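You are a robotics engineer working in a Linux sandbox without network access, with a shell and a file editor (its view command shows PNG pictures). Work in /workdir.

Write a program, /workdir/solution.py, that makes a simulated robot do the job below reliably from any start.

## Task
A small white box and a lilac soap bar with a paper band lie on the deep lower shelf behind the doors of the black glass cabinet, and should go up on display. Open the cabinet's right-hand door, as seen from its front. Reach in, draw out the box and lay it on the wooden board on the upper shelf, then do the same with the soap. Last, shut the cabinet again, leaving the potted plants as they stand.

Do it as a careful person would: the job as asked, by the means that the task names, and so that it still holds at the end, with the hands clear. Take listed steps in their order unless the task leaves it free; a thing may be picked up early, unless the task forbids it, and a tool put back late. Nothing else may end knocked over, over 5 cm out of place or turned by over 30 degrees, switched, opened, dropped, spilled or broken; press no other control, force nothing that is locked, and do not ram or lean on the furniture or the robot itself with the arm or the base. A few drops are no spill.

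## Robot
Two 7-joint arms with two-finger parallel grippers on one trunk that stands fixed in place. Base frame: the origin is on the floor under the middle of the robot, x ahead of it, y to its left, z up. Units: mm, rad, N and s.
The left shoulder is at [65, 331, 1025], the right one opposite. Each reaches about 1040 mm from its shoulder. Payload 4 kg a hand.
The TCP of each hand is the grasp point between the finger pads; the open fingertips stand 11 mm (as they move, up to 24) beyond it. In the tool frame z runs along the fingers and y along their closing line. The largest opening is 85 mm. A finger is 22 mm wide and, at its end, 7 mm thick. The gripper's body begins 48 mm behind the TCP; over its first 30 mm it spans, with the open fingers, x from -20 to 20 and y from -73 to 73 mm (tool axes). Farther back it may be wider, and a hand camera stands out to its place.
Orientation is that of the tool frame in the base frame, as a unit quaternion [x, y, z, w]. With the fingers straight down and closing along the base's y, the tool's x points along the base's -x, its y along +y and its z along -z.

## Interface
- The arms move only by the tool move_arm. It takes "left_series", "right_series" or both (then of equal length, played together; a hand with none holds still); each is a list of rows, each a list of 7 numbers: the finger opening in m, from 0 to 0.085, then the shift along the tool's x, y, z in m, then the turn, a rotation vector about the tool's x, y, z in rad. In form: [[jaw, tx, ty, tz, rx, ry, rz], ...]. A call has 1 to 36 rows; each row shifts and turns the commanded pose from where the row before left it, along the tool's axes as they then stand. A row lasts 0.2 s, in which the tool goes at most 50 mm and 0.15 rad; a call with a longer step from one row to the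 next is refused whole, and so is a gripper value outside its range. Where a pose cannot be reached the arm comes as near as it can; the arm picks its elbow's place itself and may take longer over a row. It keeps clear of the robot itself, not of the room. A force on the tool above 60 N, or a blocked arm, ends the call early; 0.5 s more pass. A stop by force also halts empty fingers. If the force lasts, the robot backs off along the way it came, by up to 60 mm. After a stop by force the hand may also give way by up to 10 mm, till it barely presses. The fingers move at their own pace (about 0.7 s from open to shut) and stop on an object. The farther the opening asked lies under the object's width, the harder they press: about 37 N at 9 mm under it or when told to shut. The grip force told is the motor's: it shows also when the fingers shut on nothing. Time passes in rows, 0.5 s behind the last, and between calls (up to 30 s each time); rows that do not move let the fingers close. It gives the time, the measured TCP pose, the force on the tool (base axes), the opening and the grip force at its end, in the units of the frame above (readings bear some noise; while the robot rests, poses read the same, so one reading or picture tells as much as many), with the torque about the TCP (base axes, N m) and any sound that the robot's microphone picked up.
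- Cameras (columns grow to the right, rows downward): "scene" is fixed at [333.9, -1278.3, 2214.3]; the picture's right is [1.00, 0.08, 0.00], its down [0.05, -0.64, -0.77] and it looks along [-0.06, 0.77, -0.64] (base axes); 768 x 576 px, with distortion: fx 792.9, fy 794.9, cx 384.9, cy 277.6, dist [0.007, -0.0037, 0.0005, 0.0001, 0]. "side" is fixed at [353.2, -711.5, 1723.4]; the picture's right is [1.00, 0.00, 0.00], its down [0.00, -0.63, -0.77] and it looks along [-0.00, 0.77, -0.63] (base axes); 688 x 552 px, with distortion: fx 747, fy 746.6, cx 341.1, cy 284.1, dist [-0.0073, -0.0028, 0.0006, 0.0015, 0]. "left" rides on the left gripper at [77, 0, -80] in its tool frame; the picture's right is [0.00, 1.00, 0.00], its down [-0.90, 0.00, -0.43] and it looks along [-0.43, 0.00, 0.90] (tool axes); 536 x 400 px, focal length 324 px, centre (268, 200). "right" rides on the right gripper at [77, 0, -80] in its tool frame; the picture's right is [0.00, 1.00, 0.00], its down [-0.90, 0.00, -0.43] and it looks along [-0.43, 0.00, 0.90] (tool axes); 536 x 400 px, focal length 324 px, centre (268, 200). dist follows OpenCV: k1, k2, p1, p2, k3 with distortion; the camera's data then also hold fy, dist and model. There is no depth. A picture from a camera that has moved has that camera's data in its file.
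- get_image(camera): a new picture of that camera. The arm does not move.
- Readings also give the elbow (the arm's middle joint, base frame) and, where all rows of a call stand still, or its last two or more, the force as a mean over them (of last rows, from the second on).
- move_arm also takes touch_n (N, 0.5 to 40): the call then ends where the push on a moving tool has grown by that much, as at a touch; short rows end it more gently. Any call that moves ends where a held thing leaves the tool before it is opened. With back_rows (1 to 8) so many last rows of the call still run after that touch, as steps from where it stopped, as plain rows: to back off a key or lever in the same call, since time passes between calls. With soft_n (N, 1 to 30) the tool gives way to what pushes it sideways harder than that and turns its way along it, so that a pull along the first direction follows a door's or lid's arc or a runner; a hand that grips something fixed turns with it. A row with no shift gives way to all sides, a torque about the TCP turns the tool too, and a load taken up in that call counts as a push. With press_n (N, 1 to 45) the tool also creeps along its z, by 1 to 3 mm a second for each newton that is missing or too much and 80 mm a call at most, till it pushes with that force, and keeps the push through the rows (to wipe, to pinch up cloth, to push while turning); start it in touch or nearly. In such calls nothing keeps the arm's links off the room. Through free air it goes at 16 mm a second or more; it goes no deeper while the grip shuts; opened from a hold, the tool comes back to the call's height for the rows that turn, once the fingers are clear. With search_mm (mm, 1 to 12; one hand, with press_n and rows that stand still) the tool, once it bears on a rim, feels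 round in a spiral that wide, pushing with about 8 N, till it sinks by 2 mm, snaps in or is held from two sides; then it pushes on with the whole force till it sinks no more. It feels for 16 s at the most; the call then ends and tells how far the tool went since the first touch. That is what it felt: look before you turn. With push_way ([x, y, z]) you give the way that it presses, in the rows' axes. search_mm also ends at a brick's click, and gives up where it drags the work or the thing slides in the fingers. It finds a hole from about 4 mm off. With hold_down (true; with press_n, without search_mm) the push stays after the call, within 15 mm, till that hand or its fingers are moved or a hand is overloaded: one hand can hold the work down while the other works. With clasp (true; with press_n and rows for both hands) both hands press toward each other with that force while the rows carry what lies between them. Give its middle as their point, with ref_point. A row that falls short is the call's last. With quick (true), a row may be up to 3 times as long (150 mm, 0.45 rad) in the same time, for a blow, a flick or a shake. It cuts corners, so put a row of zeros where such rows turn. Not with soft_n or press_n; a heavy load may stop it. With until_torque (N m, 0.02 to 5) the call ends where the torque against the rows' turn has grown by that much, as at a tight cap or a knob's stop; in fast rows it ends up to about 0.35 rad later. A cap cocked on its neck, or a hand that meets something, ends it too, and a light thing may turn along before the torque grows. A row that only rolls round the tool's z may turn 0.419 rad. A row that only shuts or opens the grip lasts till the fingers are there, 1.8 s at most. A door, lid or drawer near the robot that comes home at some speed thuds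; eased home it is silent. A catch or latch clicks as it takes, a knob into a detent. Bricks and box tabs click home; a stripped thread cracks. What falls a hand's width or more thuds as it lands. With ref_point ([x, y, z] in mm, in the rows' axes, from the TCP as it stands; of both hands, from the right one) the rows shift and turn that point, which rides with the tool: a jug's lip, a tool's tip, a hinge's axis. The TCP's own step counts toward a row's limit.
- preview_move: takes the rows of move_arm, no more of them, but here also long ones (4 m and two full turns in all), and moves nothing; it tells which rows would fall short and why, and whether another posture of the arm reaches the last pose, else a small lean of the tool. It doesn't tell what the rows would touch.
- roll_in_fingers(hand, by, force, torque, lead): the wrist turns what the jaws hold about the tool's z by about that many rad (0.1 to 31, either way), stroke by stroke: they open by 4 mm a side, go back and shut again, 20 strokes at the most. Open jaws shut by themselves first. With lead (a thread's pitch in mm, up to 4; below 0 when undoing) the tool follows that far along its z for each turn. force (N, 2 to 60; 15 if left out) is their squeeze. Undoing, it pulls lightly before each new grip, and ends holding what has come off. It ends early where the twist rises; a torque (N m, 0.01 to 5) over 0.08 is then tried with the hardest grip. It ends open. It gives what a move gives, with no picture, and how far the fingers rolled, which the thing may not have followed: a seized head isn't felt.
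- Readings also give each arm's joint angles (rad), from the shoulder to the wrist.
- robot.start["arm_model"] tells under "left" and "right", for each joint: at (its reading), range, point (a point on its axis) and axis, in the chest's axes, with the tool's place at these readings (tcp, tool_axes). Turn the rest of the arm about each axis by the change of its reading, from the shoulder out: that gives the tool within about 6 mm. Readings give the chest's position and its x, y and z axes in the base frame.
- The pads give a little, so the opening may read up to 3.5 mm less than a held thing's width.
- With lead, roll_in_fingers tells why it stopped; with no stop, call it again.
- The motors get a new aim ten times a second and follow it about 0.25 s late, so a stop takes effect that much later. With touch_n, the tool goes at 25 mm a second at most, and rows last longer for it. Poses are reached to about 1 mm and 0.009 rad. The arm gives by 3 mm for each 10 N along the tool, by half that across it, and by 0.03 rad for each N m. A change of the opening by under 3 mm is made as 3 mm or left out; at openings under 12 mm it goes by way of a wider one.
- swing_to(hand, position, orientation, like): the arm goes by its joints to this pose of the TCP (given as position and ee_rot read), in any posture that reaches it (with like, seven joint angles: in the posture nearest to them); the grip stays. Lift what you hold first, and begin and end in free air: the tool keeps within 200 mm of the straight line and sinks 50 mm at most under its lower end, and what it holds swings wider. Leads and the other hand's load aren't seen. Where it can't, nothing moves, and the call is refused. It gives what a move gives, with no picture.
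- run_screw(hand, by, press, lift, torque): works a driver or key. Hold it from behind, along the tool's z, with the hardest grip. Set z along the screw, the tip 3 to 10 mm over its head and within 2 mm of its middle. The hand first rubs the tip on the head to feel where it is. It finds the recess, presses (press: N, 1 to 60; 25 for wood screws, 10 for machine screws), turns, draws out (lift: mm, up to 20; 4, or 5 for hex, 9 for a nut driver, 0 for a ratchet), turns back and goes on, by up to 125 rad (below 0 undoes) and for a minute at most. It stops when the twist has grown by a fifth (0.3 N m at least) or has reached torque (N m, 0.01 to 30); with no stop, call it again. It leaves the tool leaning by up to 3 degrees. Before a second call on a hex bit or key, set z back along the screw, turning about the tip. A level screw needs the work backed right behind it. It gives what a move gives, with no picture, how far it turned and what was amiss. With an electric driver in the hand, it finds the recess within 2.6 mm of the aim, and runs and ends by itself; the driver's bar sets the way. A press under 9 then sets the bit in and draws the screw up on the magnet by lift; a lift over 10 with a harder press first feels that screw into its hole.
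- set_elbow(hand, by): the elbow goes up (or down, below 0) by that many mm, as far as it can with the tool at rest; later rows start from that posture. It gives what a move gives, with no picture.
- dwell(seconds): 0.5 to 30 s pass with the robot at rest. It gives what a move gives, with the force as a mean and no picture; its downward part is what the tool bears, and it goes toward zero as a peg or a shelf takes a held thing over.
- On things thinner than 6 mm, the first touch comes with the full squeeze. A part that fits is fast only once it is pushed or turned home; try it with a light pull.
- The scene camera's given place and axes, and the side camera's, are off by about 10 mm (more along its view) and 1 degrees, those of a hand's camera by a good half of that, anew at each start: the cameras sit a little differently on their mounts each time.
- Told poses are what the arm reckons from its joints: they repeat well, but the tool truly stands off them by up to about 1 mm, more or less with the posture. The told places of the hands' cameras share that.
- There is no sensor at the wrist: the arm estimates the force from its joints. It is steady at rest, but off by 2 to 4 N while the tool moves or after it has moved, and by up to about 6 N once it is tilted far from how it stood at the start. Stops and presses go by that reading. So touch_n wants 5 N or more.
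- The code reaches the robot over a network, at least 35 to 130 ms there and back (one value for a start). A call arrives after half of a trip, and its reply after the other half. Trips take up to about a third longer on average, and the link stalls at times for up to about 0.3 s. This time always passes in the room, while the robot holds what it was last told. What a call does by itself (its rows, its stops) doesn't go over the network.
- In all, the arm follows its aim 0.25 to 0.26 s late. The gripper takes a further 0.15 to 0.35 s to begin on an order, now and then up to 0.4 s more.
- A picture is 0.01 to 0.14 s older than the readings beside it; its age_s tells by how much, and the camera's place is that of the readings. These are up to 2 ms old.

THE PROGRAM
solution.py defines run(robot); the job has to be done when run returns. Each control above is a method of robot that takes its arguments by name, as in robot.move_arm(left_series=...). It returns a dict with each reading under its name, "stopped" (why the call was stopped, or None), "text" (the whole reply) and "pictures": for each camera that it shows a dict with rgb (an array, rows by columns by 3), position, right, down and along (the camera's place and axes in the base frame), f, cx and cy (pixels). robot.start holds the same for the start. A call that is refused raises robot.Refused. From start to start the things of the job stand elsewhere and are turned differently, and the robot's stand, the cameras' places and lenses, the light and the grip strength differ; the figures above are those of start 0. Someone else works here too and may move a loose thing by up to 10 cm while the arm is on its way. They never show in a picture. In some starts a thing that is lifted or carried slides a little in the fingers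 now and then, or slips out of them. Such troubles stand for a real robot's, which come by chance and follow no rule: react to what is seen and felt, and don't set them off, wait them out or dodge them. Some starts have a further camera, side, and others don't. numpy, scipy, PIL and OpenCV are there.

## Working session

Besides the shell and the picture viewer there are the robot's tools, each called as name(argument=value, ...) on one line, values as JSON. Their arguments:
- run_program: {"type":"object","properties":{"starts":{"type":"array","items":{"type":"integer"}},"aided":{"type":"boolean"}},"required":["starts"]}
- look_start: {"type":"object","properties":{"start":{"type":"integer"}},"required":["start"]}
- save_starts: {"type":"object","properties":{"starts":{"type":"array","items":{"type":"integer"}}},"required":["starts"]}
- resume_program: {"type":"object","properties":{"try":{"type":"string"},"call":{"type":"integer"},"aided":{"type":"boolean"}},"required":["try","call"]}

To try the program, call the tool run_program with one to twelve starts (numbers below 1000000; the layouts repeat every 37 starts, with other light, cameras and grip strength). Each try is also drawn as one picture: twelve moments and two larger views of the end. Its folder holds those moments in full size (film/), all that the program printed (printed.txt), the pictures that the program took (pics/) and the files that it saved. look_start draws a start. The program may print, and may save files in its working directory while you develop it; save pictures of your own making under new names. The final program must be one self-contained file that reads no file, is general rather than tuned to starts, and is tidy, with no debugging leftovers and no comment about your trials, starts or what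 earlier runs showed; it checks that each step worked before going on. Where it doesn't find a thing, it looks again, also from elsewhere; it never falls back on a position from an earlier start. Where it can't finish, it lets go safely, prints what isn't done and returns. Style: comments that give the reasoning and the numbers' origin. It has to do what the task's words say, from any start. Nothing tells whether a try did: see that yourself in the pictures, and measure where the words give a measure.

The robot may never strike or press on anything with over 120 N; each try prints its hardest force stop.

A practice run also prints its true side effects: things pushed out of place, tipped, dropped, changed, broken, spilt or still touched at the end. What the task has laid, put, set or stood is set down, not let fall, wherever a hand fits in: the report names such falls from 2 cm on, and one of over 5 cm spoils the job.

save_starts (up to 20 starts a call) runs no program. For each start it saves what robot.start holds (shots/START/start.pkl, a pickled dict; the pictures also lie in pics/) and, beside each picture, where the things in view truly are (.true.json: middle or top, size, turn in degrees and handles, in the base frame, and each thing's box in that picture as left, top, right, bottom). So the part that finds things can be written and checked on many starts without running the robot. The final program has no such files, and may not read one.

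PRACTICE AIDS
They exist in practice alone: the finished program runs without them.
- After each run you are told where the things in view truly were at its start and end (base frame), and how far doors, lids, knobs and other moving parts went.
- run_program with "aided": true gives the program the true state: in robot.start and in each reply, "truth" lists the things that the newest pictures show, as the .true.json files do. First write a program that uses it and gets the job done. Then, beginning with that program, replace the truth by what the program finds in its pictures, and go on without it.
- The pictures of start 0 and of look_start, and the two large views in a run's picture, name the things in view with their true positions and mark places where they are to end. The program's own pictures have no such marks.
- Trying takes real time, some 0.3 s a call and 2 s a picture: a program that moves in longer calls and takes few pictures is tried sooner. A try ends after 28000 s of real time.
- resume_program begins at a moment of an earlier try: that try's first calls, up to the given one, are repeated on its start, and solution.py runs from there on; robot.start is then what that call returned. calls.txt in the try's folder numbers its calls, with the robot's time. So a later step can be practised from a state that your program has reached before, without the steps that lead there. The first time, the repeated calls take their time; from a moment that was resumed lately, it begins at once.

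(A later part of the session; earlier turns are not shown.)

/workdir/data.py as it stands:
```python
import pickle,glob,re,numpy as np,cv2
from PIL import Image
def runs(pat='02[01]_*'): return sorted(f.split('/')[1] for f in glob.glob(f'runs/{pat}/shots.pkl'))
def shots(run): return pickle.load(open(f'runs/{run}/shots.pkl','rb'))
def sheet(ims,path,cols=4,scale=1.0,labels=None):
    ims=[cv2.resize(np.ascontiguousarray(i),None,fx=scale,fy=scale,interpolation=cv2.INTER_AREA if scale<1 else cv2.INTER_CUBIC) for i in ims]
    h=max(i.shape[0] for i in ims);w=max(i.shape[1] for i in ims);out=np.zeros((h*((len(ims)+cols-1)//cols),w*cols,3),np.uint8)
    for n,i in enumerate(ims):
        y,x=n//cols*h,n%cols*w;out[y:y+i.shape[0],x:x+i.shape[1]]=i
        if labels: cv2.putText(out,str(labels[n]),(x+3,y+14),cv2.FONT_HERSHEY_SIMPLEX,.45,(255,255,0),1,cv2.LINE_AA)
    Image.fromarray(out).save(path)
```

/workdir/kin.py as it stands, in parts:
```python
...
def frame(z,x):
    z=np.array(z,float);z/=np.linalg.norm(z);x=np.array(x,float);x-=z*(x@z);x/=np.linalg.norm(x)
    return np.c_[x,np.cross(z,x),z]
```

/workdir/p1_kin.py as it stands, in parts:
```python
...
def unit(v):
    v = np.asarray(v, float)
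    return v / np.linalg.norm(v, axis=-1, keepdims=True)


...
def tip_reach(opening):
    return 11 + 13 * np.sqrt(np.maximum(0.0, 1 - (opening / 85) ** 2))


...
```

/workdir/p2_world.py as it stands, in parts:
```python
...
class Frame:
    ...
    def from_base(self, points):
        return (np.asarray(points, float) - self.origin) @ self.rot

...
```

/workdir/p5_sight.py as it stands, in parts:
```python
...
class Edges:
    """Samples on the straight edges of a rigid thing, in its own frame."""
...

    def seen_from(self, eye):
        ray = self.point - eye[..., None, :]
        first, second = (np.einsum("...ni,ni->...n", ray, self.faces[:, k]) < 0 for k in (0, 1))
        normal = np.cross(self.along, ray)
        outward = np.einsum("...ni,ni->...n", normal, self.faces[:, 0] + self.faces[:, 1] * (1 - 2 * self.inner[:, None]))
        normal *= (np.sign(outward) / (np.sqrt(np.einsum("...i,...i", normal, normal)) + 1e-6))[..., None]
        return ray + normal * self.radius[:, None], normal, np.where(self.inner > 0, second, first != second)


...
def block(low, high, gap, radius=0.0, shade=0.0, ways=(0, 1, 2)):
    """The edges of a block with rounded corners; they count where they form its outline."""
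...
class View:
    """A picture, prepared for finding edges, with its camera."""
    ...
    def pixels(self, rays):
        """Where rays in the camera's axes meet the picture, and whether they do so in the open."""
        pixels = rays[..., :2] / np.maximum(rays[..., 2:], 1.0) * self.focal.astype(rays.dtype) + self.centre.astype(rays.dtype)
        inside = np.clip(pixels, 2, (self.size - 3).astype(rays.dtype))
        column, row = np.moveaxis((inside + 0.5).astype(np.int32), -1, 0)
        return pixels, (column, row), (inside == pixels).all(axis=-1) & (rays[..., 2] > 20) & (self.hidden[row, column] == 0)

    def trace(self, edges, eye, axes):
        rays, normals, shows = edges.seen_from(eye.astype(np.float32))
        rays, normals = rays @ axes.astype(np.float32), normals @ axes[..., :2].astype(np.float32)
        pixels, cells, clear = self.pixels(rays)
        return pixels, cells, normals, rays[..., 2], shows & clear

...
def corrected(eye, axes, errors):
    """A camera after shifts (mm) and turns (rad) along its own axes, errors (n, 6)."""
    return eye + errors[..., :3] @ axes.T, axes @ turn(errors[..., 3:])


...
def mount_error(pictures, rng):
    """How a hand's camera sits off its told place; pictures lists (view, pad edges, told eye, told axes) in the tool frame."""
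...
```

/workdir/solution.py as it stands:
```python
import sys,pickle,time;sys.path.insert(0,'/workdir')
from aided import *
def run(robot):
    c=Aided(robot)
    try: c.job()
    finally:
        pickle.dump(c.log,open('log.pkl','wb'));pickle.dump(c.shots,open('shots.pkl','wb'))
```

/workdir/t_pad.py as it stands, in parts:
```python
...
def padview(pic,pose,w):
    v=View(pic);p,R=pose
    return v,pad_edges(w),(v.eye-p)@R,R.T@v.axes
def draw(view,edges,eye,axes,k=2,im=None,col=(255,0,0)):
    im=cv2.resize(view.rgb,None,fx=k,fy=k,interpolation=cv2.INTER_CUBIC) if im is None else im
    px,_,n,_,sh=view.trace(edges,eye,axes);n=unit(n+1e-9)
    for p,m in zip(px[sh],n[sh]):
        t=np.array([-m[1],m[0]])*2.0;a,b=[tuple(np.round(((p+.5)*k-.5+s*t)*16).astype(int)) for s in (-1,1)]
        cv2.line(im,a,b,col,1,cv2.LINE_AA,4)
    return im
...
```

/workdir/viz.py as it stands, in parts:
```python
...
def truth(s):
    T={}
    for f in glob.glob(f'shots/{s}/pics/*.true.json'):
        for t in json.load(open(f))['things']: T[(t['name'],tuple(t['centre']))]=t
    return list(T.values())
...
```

```bash
cd /workdir && export OMP_NUM_THREADS=1 && sed -i 's|    return 11 + 13 \* np.sqrt(np.maximum(0.0, 1 - (opening / 85) \*\* 2))|    return np.sqrt(57.0 ** 2 - (opening / 2 - 6.5) ** 2) - 33.2|' p1_kin.py && sed -i 's/^MOUNT_DOUBT = .*/MOUNT_DOUBT = np.array([3.5, 3.5, 7.0, 0.006, 0.006, 0.006])/' p5_sight.py && python3 tmp/fitpad2.py | tail -9 && python3 - <<'E'
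import data
ims=[];L=[]
for r in data.runs():
    for s in data.shots(r):
        if s['tag']=='handle_far' or s['tag']=='handle' and s['door']>0: ims.append(s['pic']['rgb']);L.append(r[4:]+' '+s['tag'])
data.sheet(ims,'tmp/m.png',4,.9,L)
E
```

```text
15 6 22.0 0.37 0.17 0.71
23 46 25.1 0.05 1.05 0.54
31 14 35.5 0.32 0.98 0.7
39 18 40.1 0.47 0.71 0.79
47 17 51.1 0.18 0.73 0.88
55 32 56.4 0.05 0.57 0.83
63 16 67.2 0.19 0.71 0.79
71 14 76.0 0.48 0.23 0.88
79 86 85.0 -0.0 0.25 0.9
```

View /workdir/tmp/m.png

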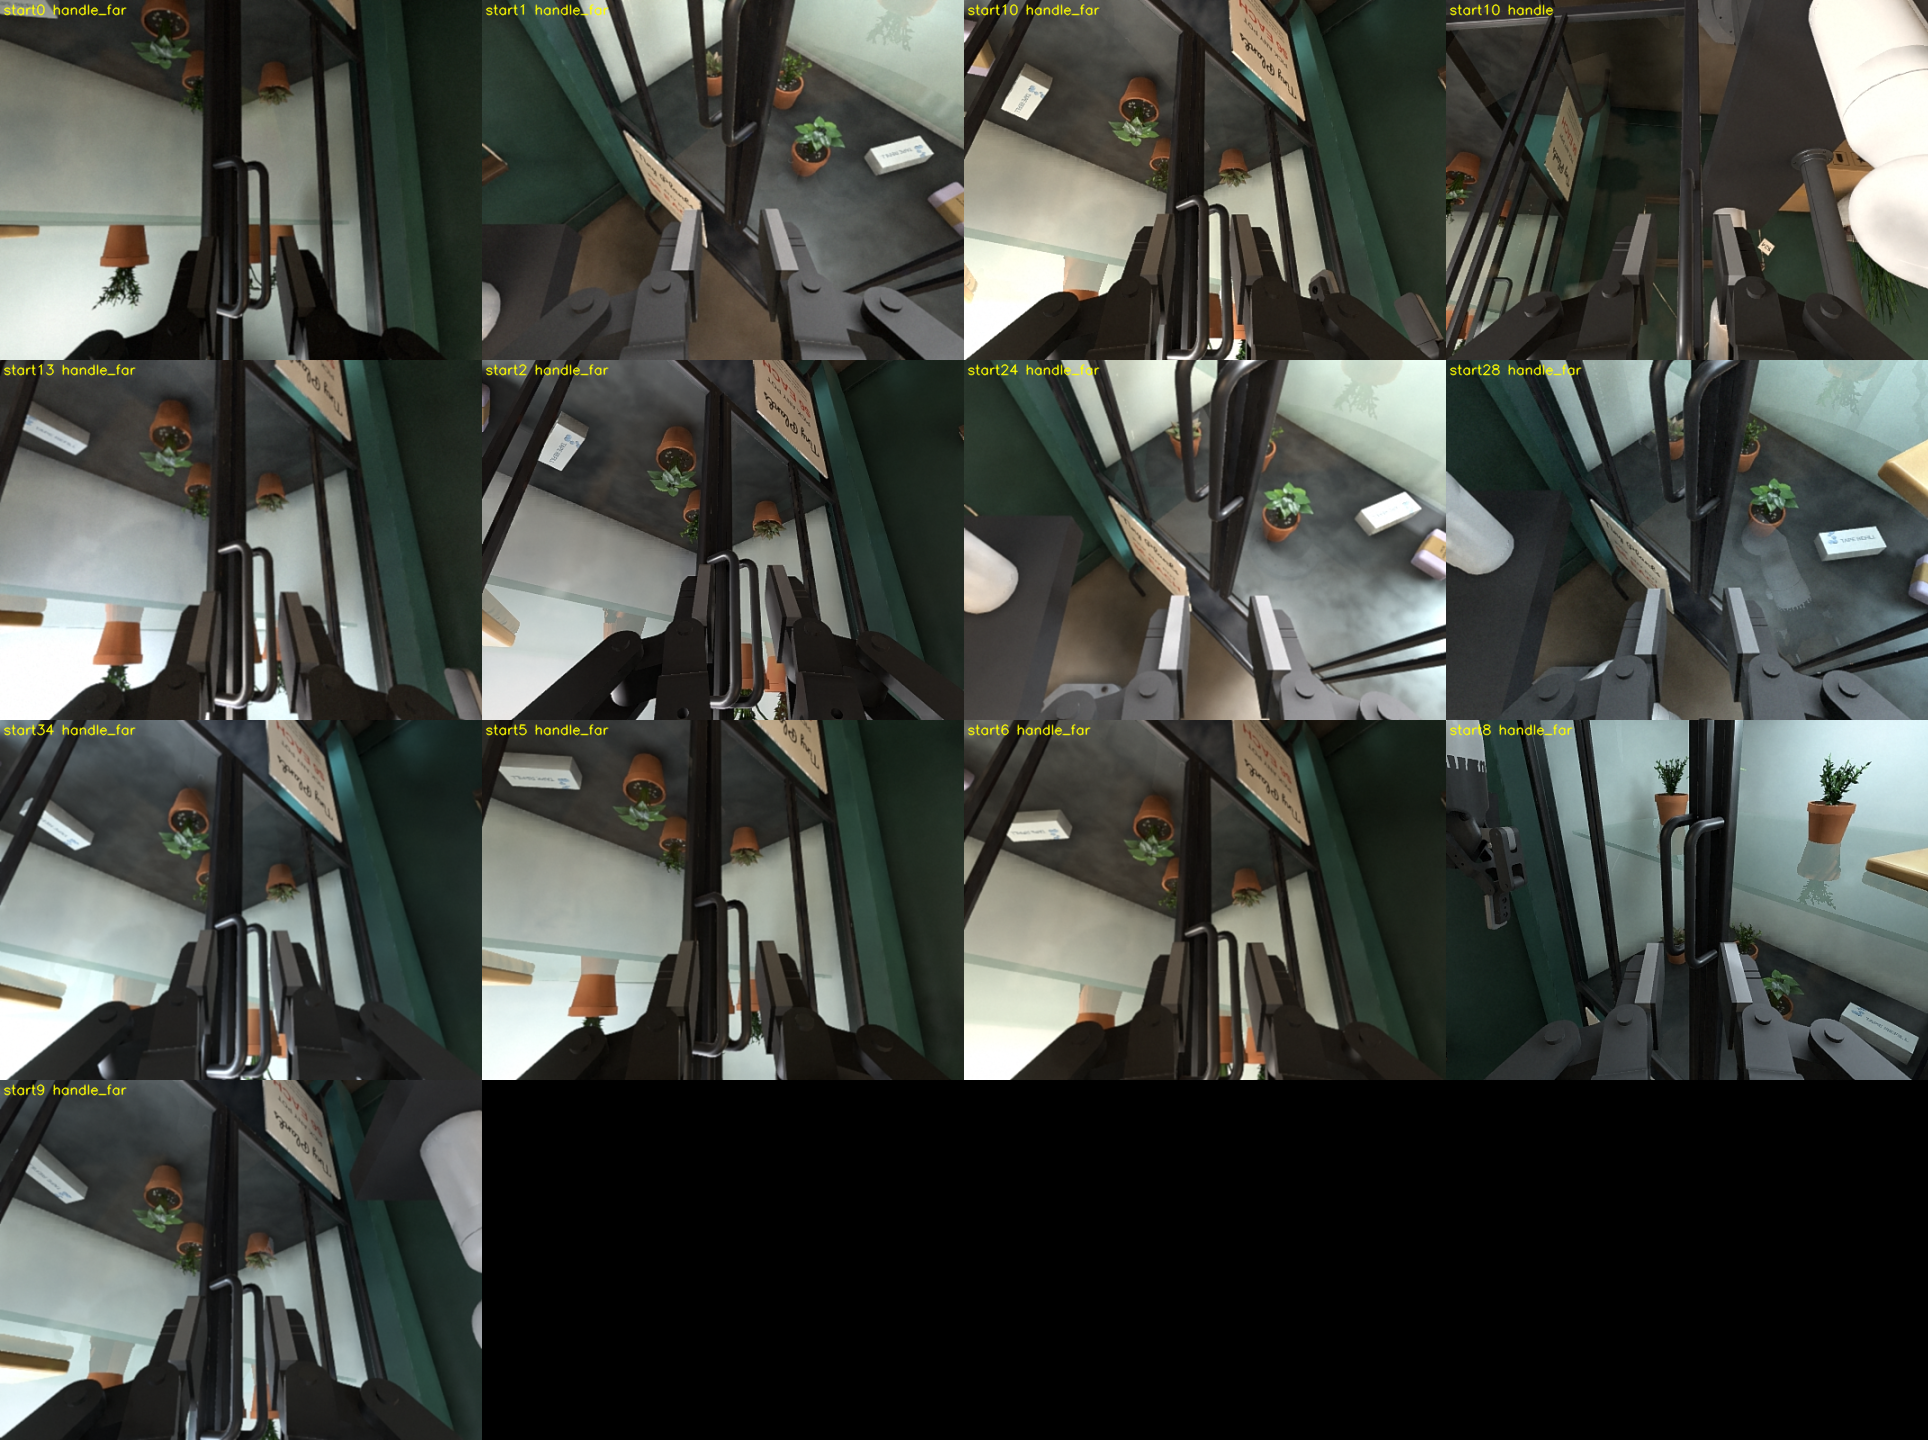

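```bash
cd /workdir && export OMP_NUM_THREADS=1 && python3 -c "
import viz
for t in viz.truth(0): print({k:v for k,v in t.items() if k!='box'})" | cut -c1-330 | head -4; cat > cabm.py <<'E'
from t_pad import *
G=dict(df=-3.,db=15.,s0=1.,s1=19.,m0=317.,m1=335.,z0=745.,z1=763.,z2=1331.,z3=1349.,bar=7.,br=3.5,bu=3.,bz=1230.,
 hu=-30.,hv=324.,hz0=1003.,hz1=1113.,hr=4.,
 pu0=3.,pu1=33.,pv0=-28.,pv1=0.,bu0=390.,bu1=420.,tu0=-2.,tu1=425.,tv0=-30.,tz0=1351.,tz1=1423.,
 su=-2.,sv0=420.,sv1=645.,sz0=470.,sz1=715.,wu=397.,lu0=55.,lu1=80.,lv0=70.,lz=1036.,fu=3.,fz=715.,sv=-20.,wv=672.,gu=46.)
def mirror(lo,hi): return (lo[0],672-hi[1],lo[2]),(hi[0],672-lo[1],hi[2])
def pieces(G):
    g=type('g',(),G);P={}
    door={'hinge':((g.df,g.s0,g.z0),(g.db,g.s1,g.z3),0,-1,(2,)),'stile':((g.df,g.m0,g.z0),(g.db,g.m1,g.z3),0,-1,(2,)),
     'rail0':((g.df,g.s1,g.z0),(g.db,g.m0,g.z1),0,-1,(1,)),'rail1':((g.df,g.s1,g.z2),(g.db,g.m0,g.z3),0,-1,(1,)),
     'barA':((g.bu-g.br,168-g.bar-g.br,g.z1),(g.bu+g.br,168-g.bar+g.br,g.bz),g.br,-1,(2,)),'barB':((g.bu-g.br,168+g.bar-g.br,g.z1),(g.bu+g.br,168+g.bar+g.br,g.bz),g.br,-1,(2,)),
     'handle':((g.hu-g.hr,g.hv-g.hr,g.hz0+6),(g.hu+g.hr,g.hv+g.hr,g.hz1-6),g.hr,0,(2,)),
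     'h0':((g.hu+6,g.hv-g.hr,g.hz0-g.hr),(0,g.hv+g.hr,g.hz0+g.hr),g.hr,0,(0,)),'h1':((g.hu+6,g.hv-g.hr,g.hz1-g.hr),(0,g.hv+g.hr,g.hz1+g.hr),g.hr,0,(0,))}
    door['post']=((g.pu0,g.pv0,230),(g.pu1,g.pv1,g.tz0),0,-1,(2,));door['back']=((g.bu0,g.pv0,230),(g.bu1,g.pv1,g.tz0),0,-1,(2,))
    for n,(lo,hi,*r) in door.items(): P[n]=(lo,hi,*r);P[n+"'"]=(*mirror(lo,hi),*r)
    P['top']=((g.tu0,g.tv0,g.tz0),(g.tu1,672-g.tv0,g.tz1),0,-1,(0,1))
    P['sign']=((g.su,g.sv0,g.sz0),(g.su+2,g.sv1,g.sz1),0,1,(1,2))
    P['wall']=((g.wu,g.pv1,743),(g.wu+1,g.wv,1351),0,1,(1,))
    P['wall2']=((g.pu1,g.wv,743),(g.wu,g.wv+1,1351),0,1,(0,))
    P['led']=((g.lu0,g.lv0,g.lz-3),(g.lu1,672-g.lv0,g.lz+3),0,1,(1,))
    P['shelf']=((g.fu,g.sv,g.fz),(g.bu1,672-g.sv,743),0,0,(0,1))
    return P
def model(G,gap=20):
    parts=[];names=[]
    for n,(lo,hi,r,sh,ways) in pieces(G).items():
        b=block(lo,hi,gap/4 if n[0]=='h' and n[1]!='i' else gap,r,sh,ways);parts+=b
        for j,e in enumerate(b): names+=[f'{n}.{j}']*len(e[0])
    return Edges(*parts),np.array(names)
def cabviews(tags=('handle','handle_far')):
    rng=np.random.default_rng(0)
    for r in data.runs():
        S=data.shots(r);err={}
        for s in S:
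            if s['tag']=='start': err[s['hand']]=mount_error([padview(s['pic'],s['pose'],min(85,s['width']))],rng)[0]
        for i,s in enumerate(S):
            if s['tag'] in tags and s['hand'] in err:
                v=View(s['pic']);v.eye,v.axes=corrected(v.eye,v.axes,err[s['hand']]);yield r,i,s,v,Frame(*s['cab'])
if __name__=='__main__':
    ed,names=model(G,12);ims=[]
    for r,i,s,v,cab in cabviews():
        if (r[4:],s['tag']) in (('start8','handle_far'),('start1','handle_far'),('start13','handle_far'),('start28','handle')):
            v.rgb=(255*(v.rgb/255)**.6).astype(np.uint8);ims.append(draw(v,ed,cab.from_base(v.eye),cab.rot.T@v.axes))
    data.sheet(ims,'tmp/m.png',2,.93)
E
python3 cabm.py
```

```text
{'name': 'glass plant cabinet near door', 'centre': [479.0, 2.0, 1047.0], 'handles': [[443.0, 158.0, 1058.0]], 'moves': 'turns', 'axis': [0.0, 0.0, 1.0], 'pivot': [473.0, -166.0, 743.0], 'now': 0.0, 'shut_open': [0.0, 105.0]}
{'name': 'tape refill box', 'centre': [740.0, 34.0, 756.0], 'size': [100.0, 40.0, 26.0], 'yaw': 128.0, 'tilt': 0, 'foot_top_z': [743.0, 769.0]}
{'name': 'serving board', 'centre': [732.0, -39.0, 1056.0], 'size': [220.0, 140.0, 14.0], 'yaw': 128.0, 'tilt': 0, 'foot_top_z': [1049.0, 1063.0]}
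{'name': 'lavender soap', 'centre': [754.0, -78.0, 756.0], 'size': [75.0, 50.0, 26.0], 'yaw': 87.0, 'tilt': 0, 'foot_top_z': [743.0, 769.0]}
```

View /workdir/tmp/m.png

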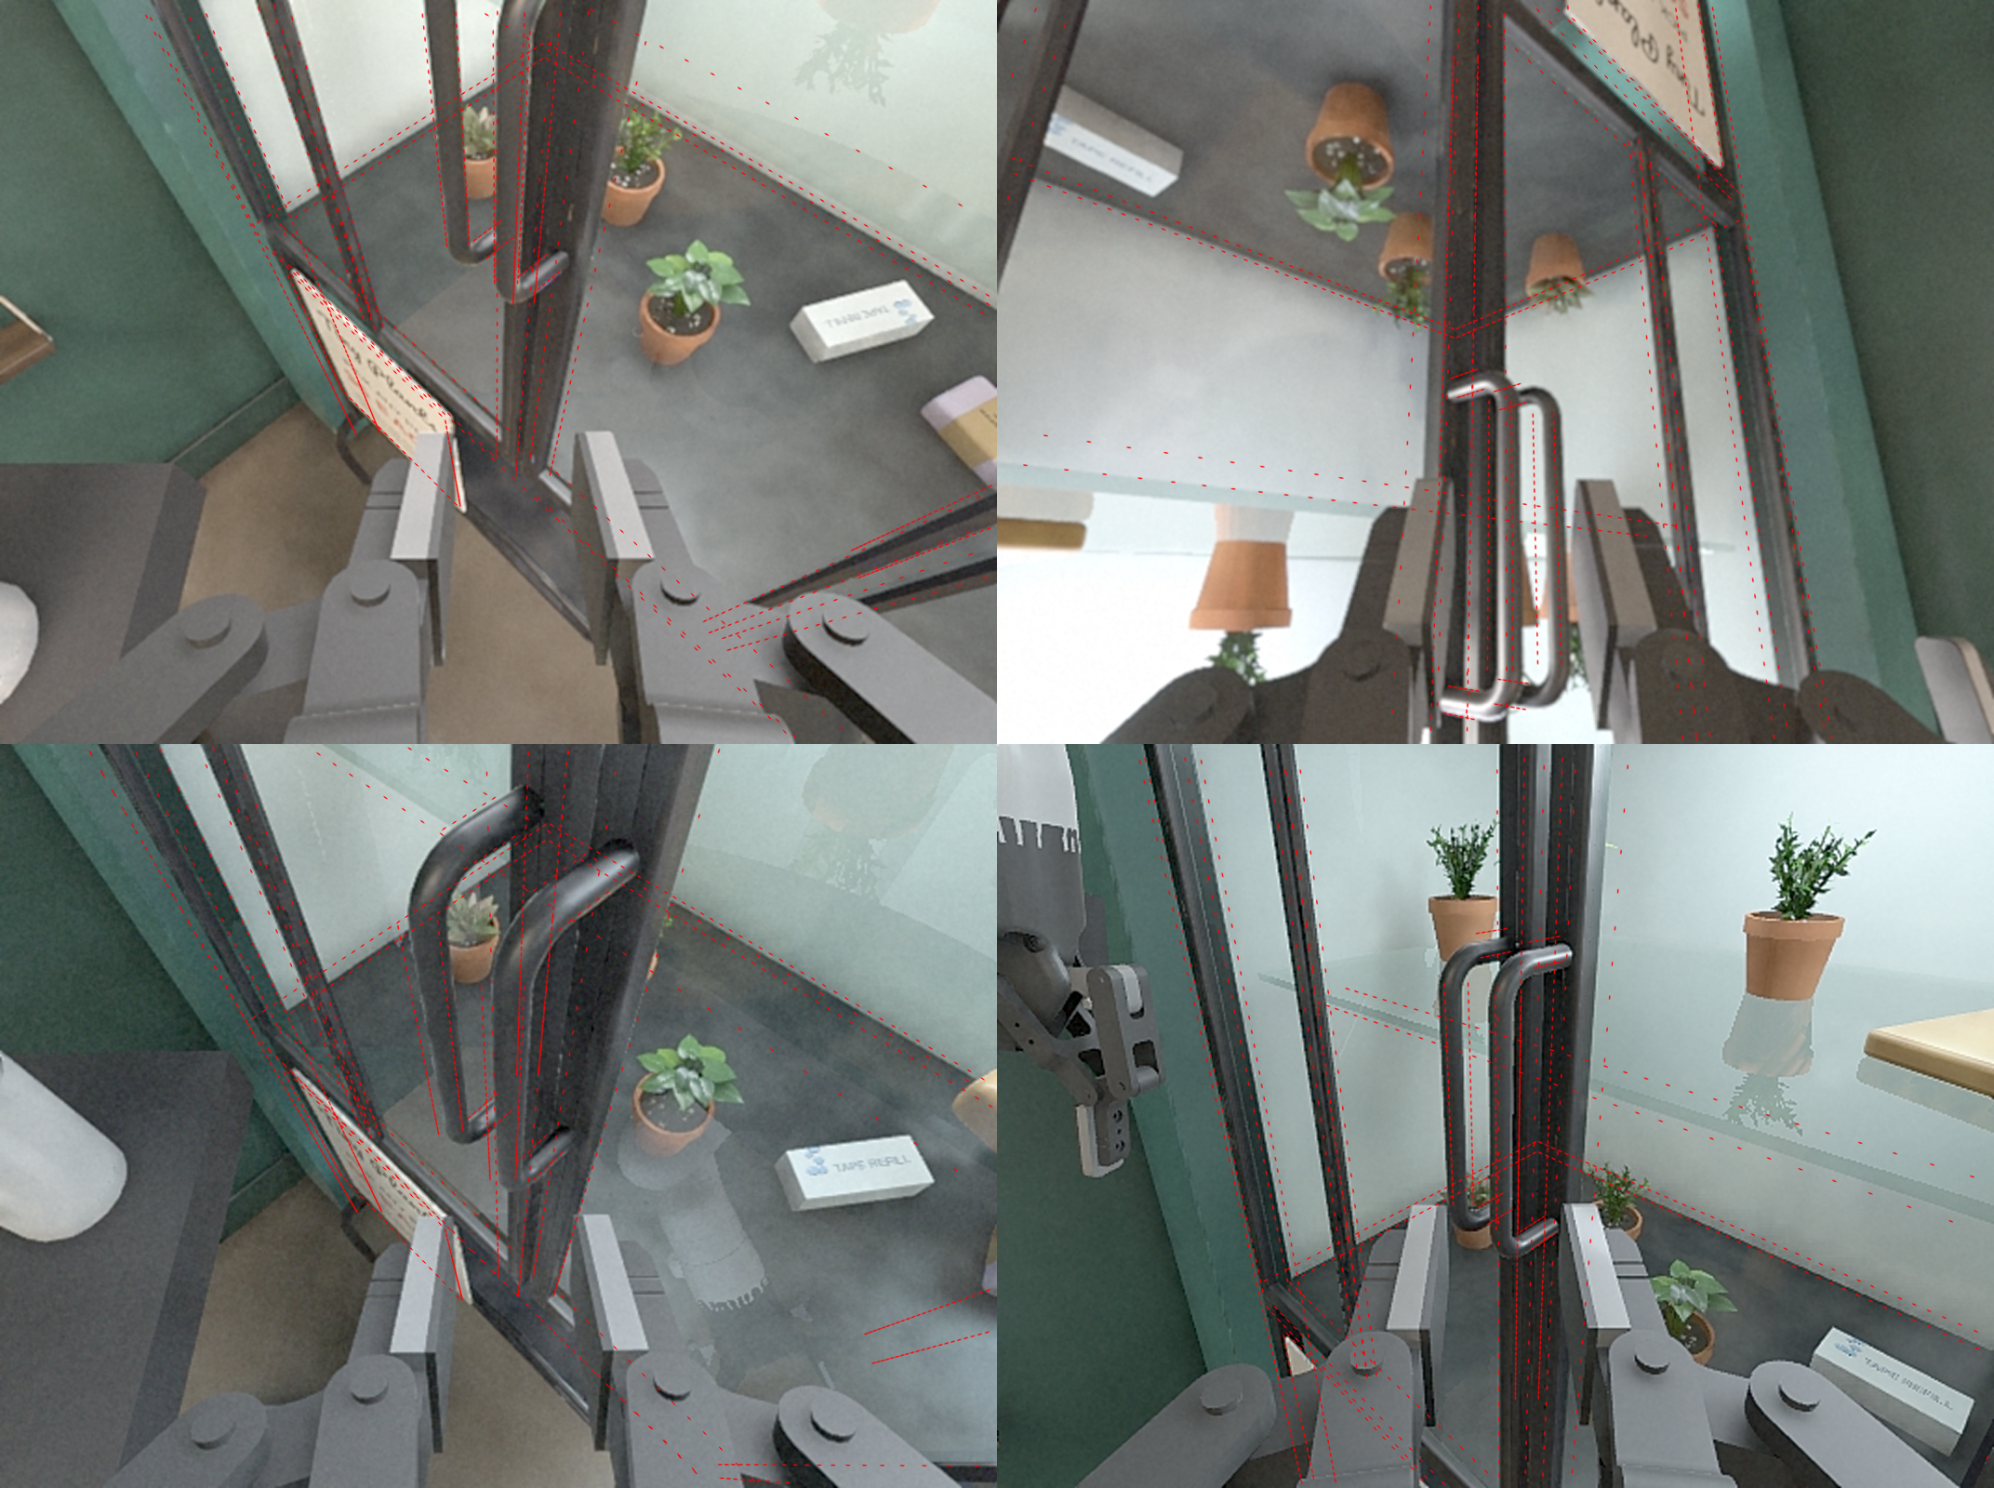

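```bash
cd /workdir && export OMP_NUM_THREADS=1 && python3 - <<'E'
s=open('p5_sight.py').read()
s=s.replace('''    def seen_from(self, eye):''','''    def in_the_open(self, eye, boxes):
        """Those that show from an eye, with none of the boxes in between."""
        rays, _, shows = self.seen_from(eye)
        crossings = (boxes - eye) / (rays[:, None, None] + 1e-6)
        enter, leave = crossings.min(axis=2).max(axis=2), crossings.max(axis=2).min(axis=2)
        through = (np.minimum(leave, 1) - np.maximum(enter, 0)) * np.linalg.norm(rays, axis=1, keepdims=True)
        shows &= through.max(axis=1) < 2
        return Edges([values[shows] for values in vars(self).values()])

    def seen_from(self, eye):''')
s=s.replace('''    def trace(self, edges''','''    def hide(self, clouds):
        """Leave out what lies behind convex bodies, each given by points in the base frame."""
        for rays in (np.asarray(clouds) - self.eye) @ self.axes:
            if rays[:, 2].max() > 20:
                rays[:, 2] = np.maximum(rays[:, 2], 10)
                cv2.fillConvexPoly(self.hidden, cv2.convexHull(np.rint(self.pixels(rays)[0]).astype(np.int32)), 1)

    def trace(self, edges''')
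s=s.replace('''MOUNT_DOUBT =''','''def finger_hulls(opening):
    half, tip = opening / 2, tip_reach(opening)
    sections = [[(11.8, half - 1.2, half + 7, tip + 0.8), (11.8, half - 1.2, half + 7, tip - 39)],
                [(8, half, half + 12, tip - 6), (9, half, half + 17, tip - 40)],
                [(14.5, half + 1, half + 19, tip - 38), (20, 4, 32, -70)],
                [(14.5, half + 10, half + 24, tip - 44), (14.5, 30, 75, -60)]]
    return np.array([[(a * x, side * y, z) for x, *ys, z in pair for y in ys for a in (-1, 1)] for pair in sections for side in (-1, 1)])


BALL = unit(np.array([p for p in np.ndindex(3, 3, 3) if p != (1, 1, 1)]) - 1) * 1.05

MOUNT_DOUBT =''')
open('p5_sight.py','w').write(s)
E
cat > tmp/mask.py <<'E'
import sys;sys.path.insert(0,'/workdir')
from cabm import *
ims=[]
for r,i,s,v,cab in cabviews(('look','handle')):
    if r=='021_start0' and i in (2,4,6,7,9,11,12,18,15):
        p,R=s['pose'];v.hide(finger_hulls(s['width'])@R.T+p);im=(255*(v.rgb/255)**.6).astype(np.uint8)
        cv2.drawContours(im,cv2.findContours(v.hidden,cv2.RETR_LIST,cv2.CHAIN_APPROX_NONE)[0],-1,(255,0,0),1);ims.append(im[170:])
    if r>'021_start0':break
data.sheet(ims,'tmp/m.png',3,1.2)
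E
python3 tmp/mask.py
```

```text
(no output)
```

View /workdir/tmp/m.png

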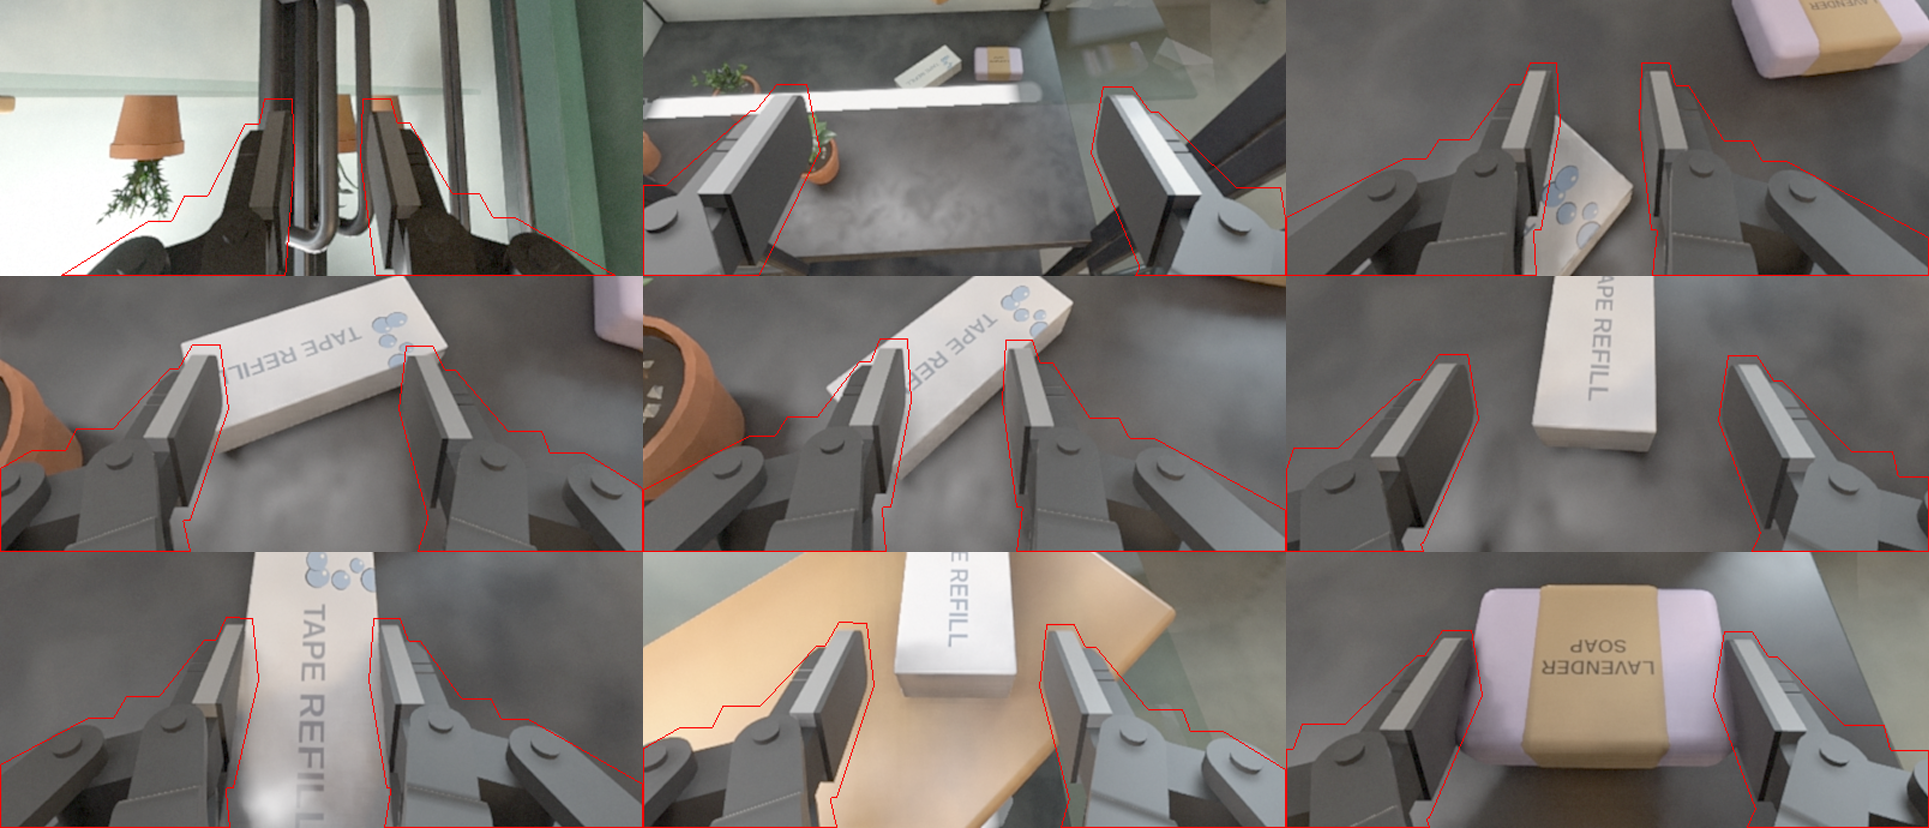

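```bash
cd /workdir; wc -l p*.py aided.py solution.py cabm.py t_pad.py data.py viz.py
```

```text
  202 p1_kin.py
  126 p2_world.py
  120 p3_plan.py
  172 p4_body.py
  192 p5_sight.py
  170 p6_door.py
  353 p7_shelf.py
   23 aided.py
    7 solution.py
   43 cabm.py
   25 t_pad.py
   11 data.py
   39 viz.py
 1483 total
```

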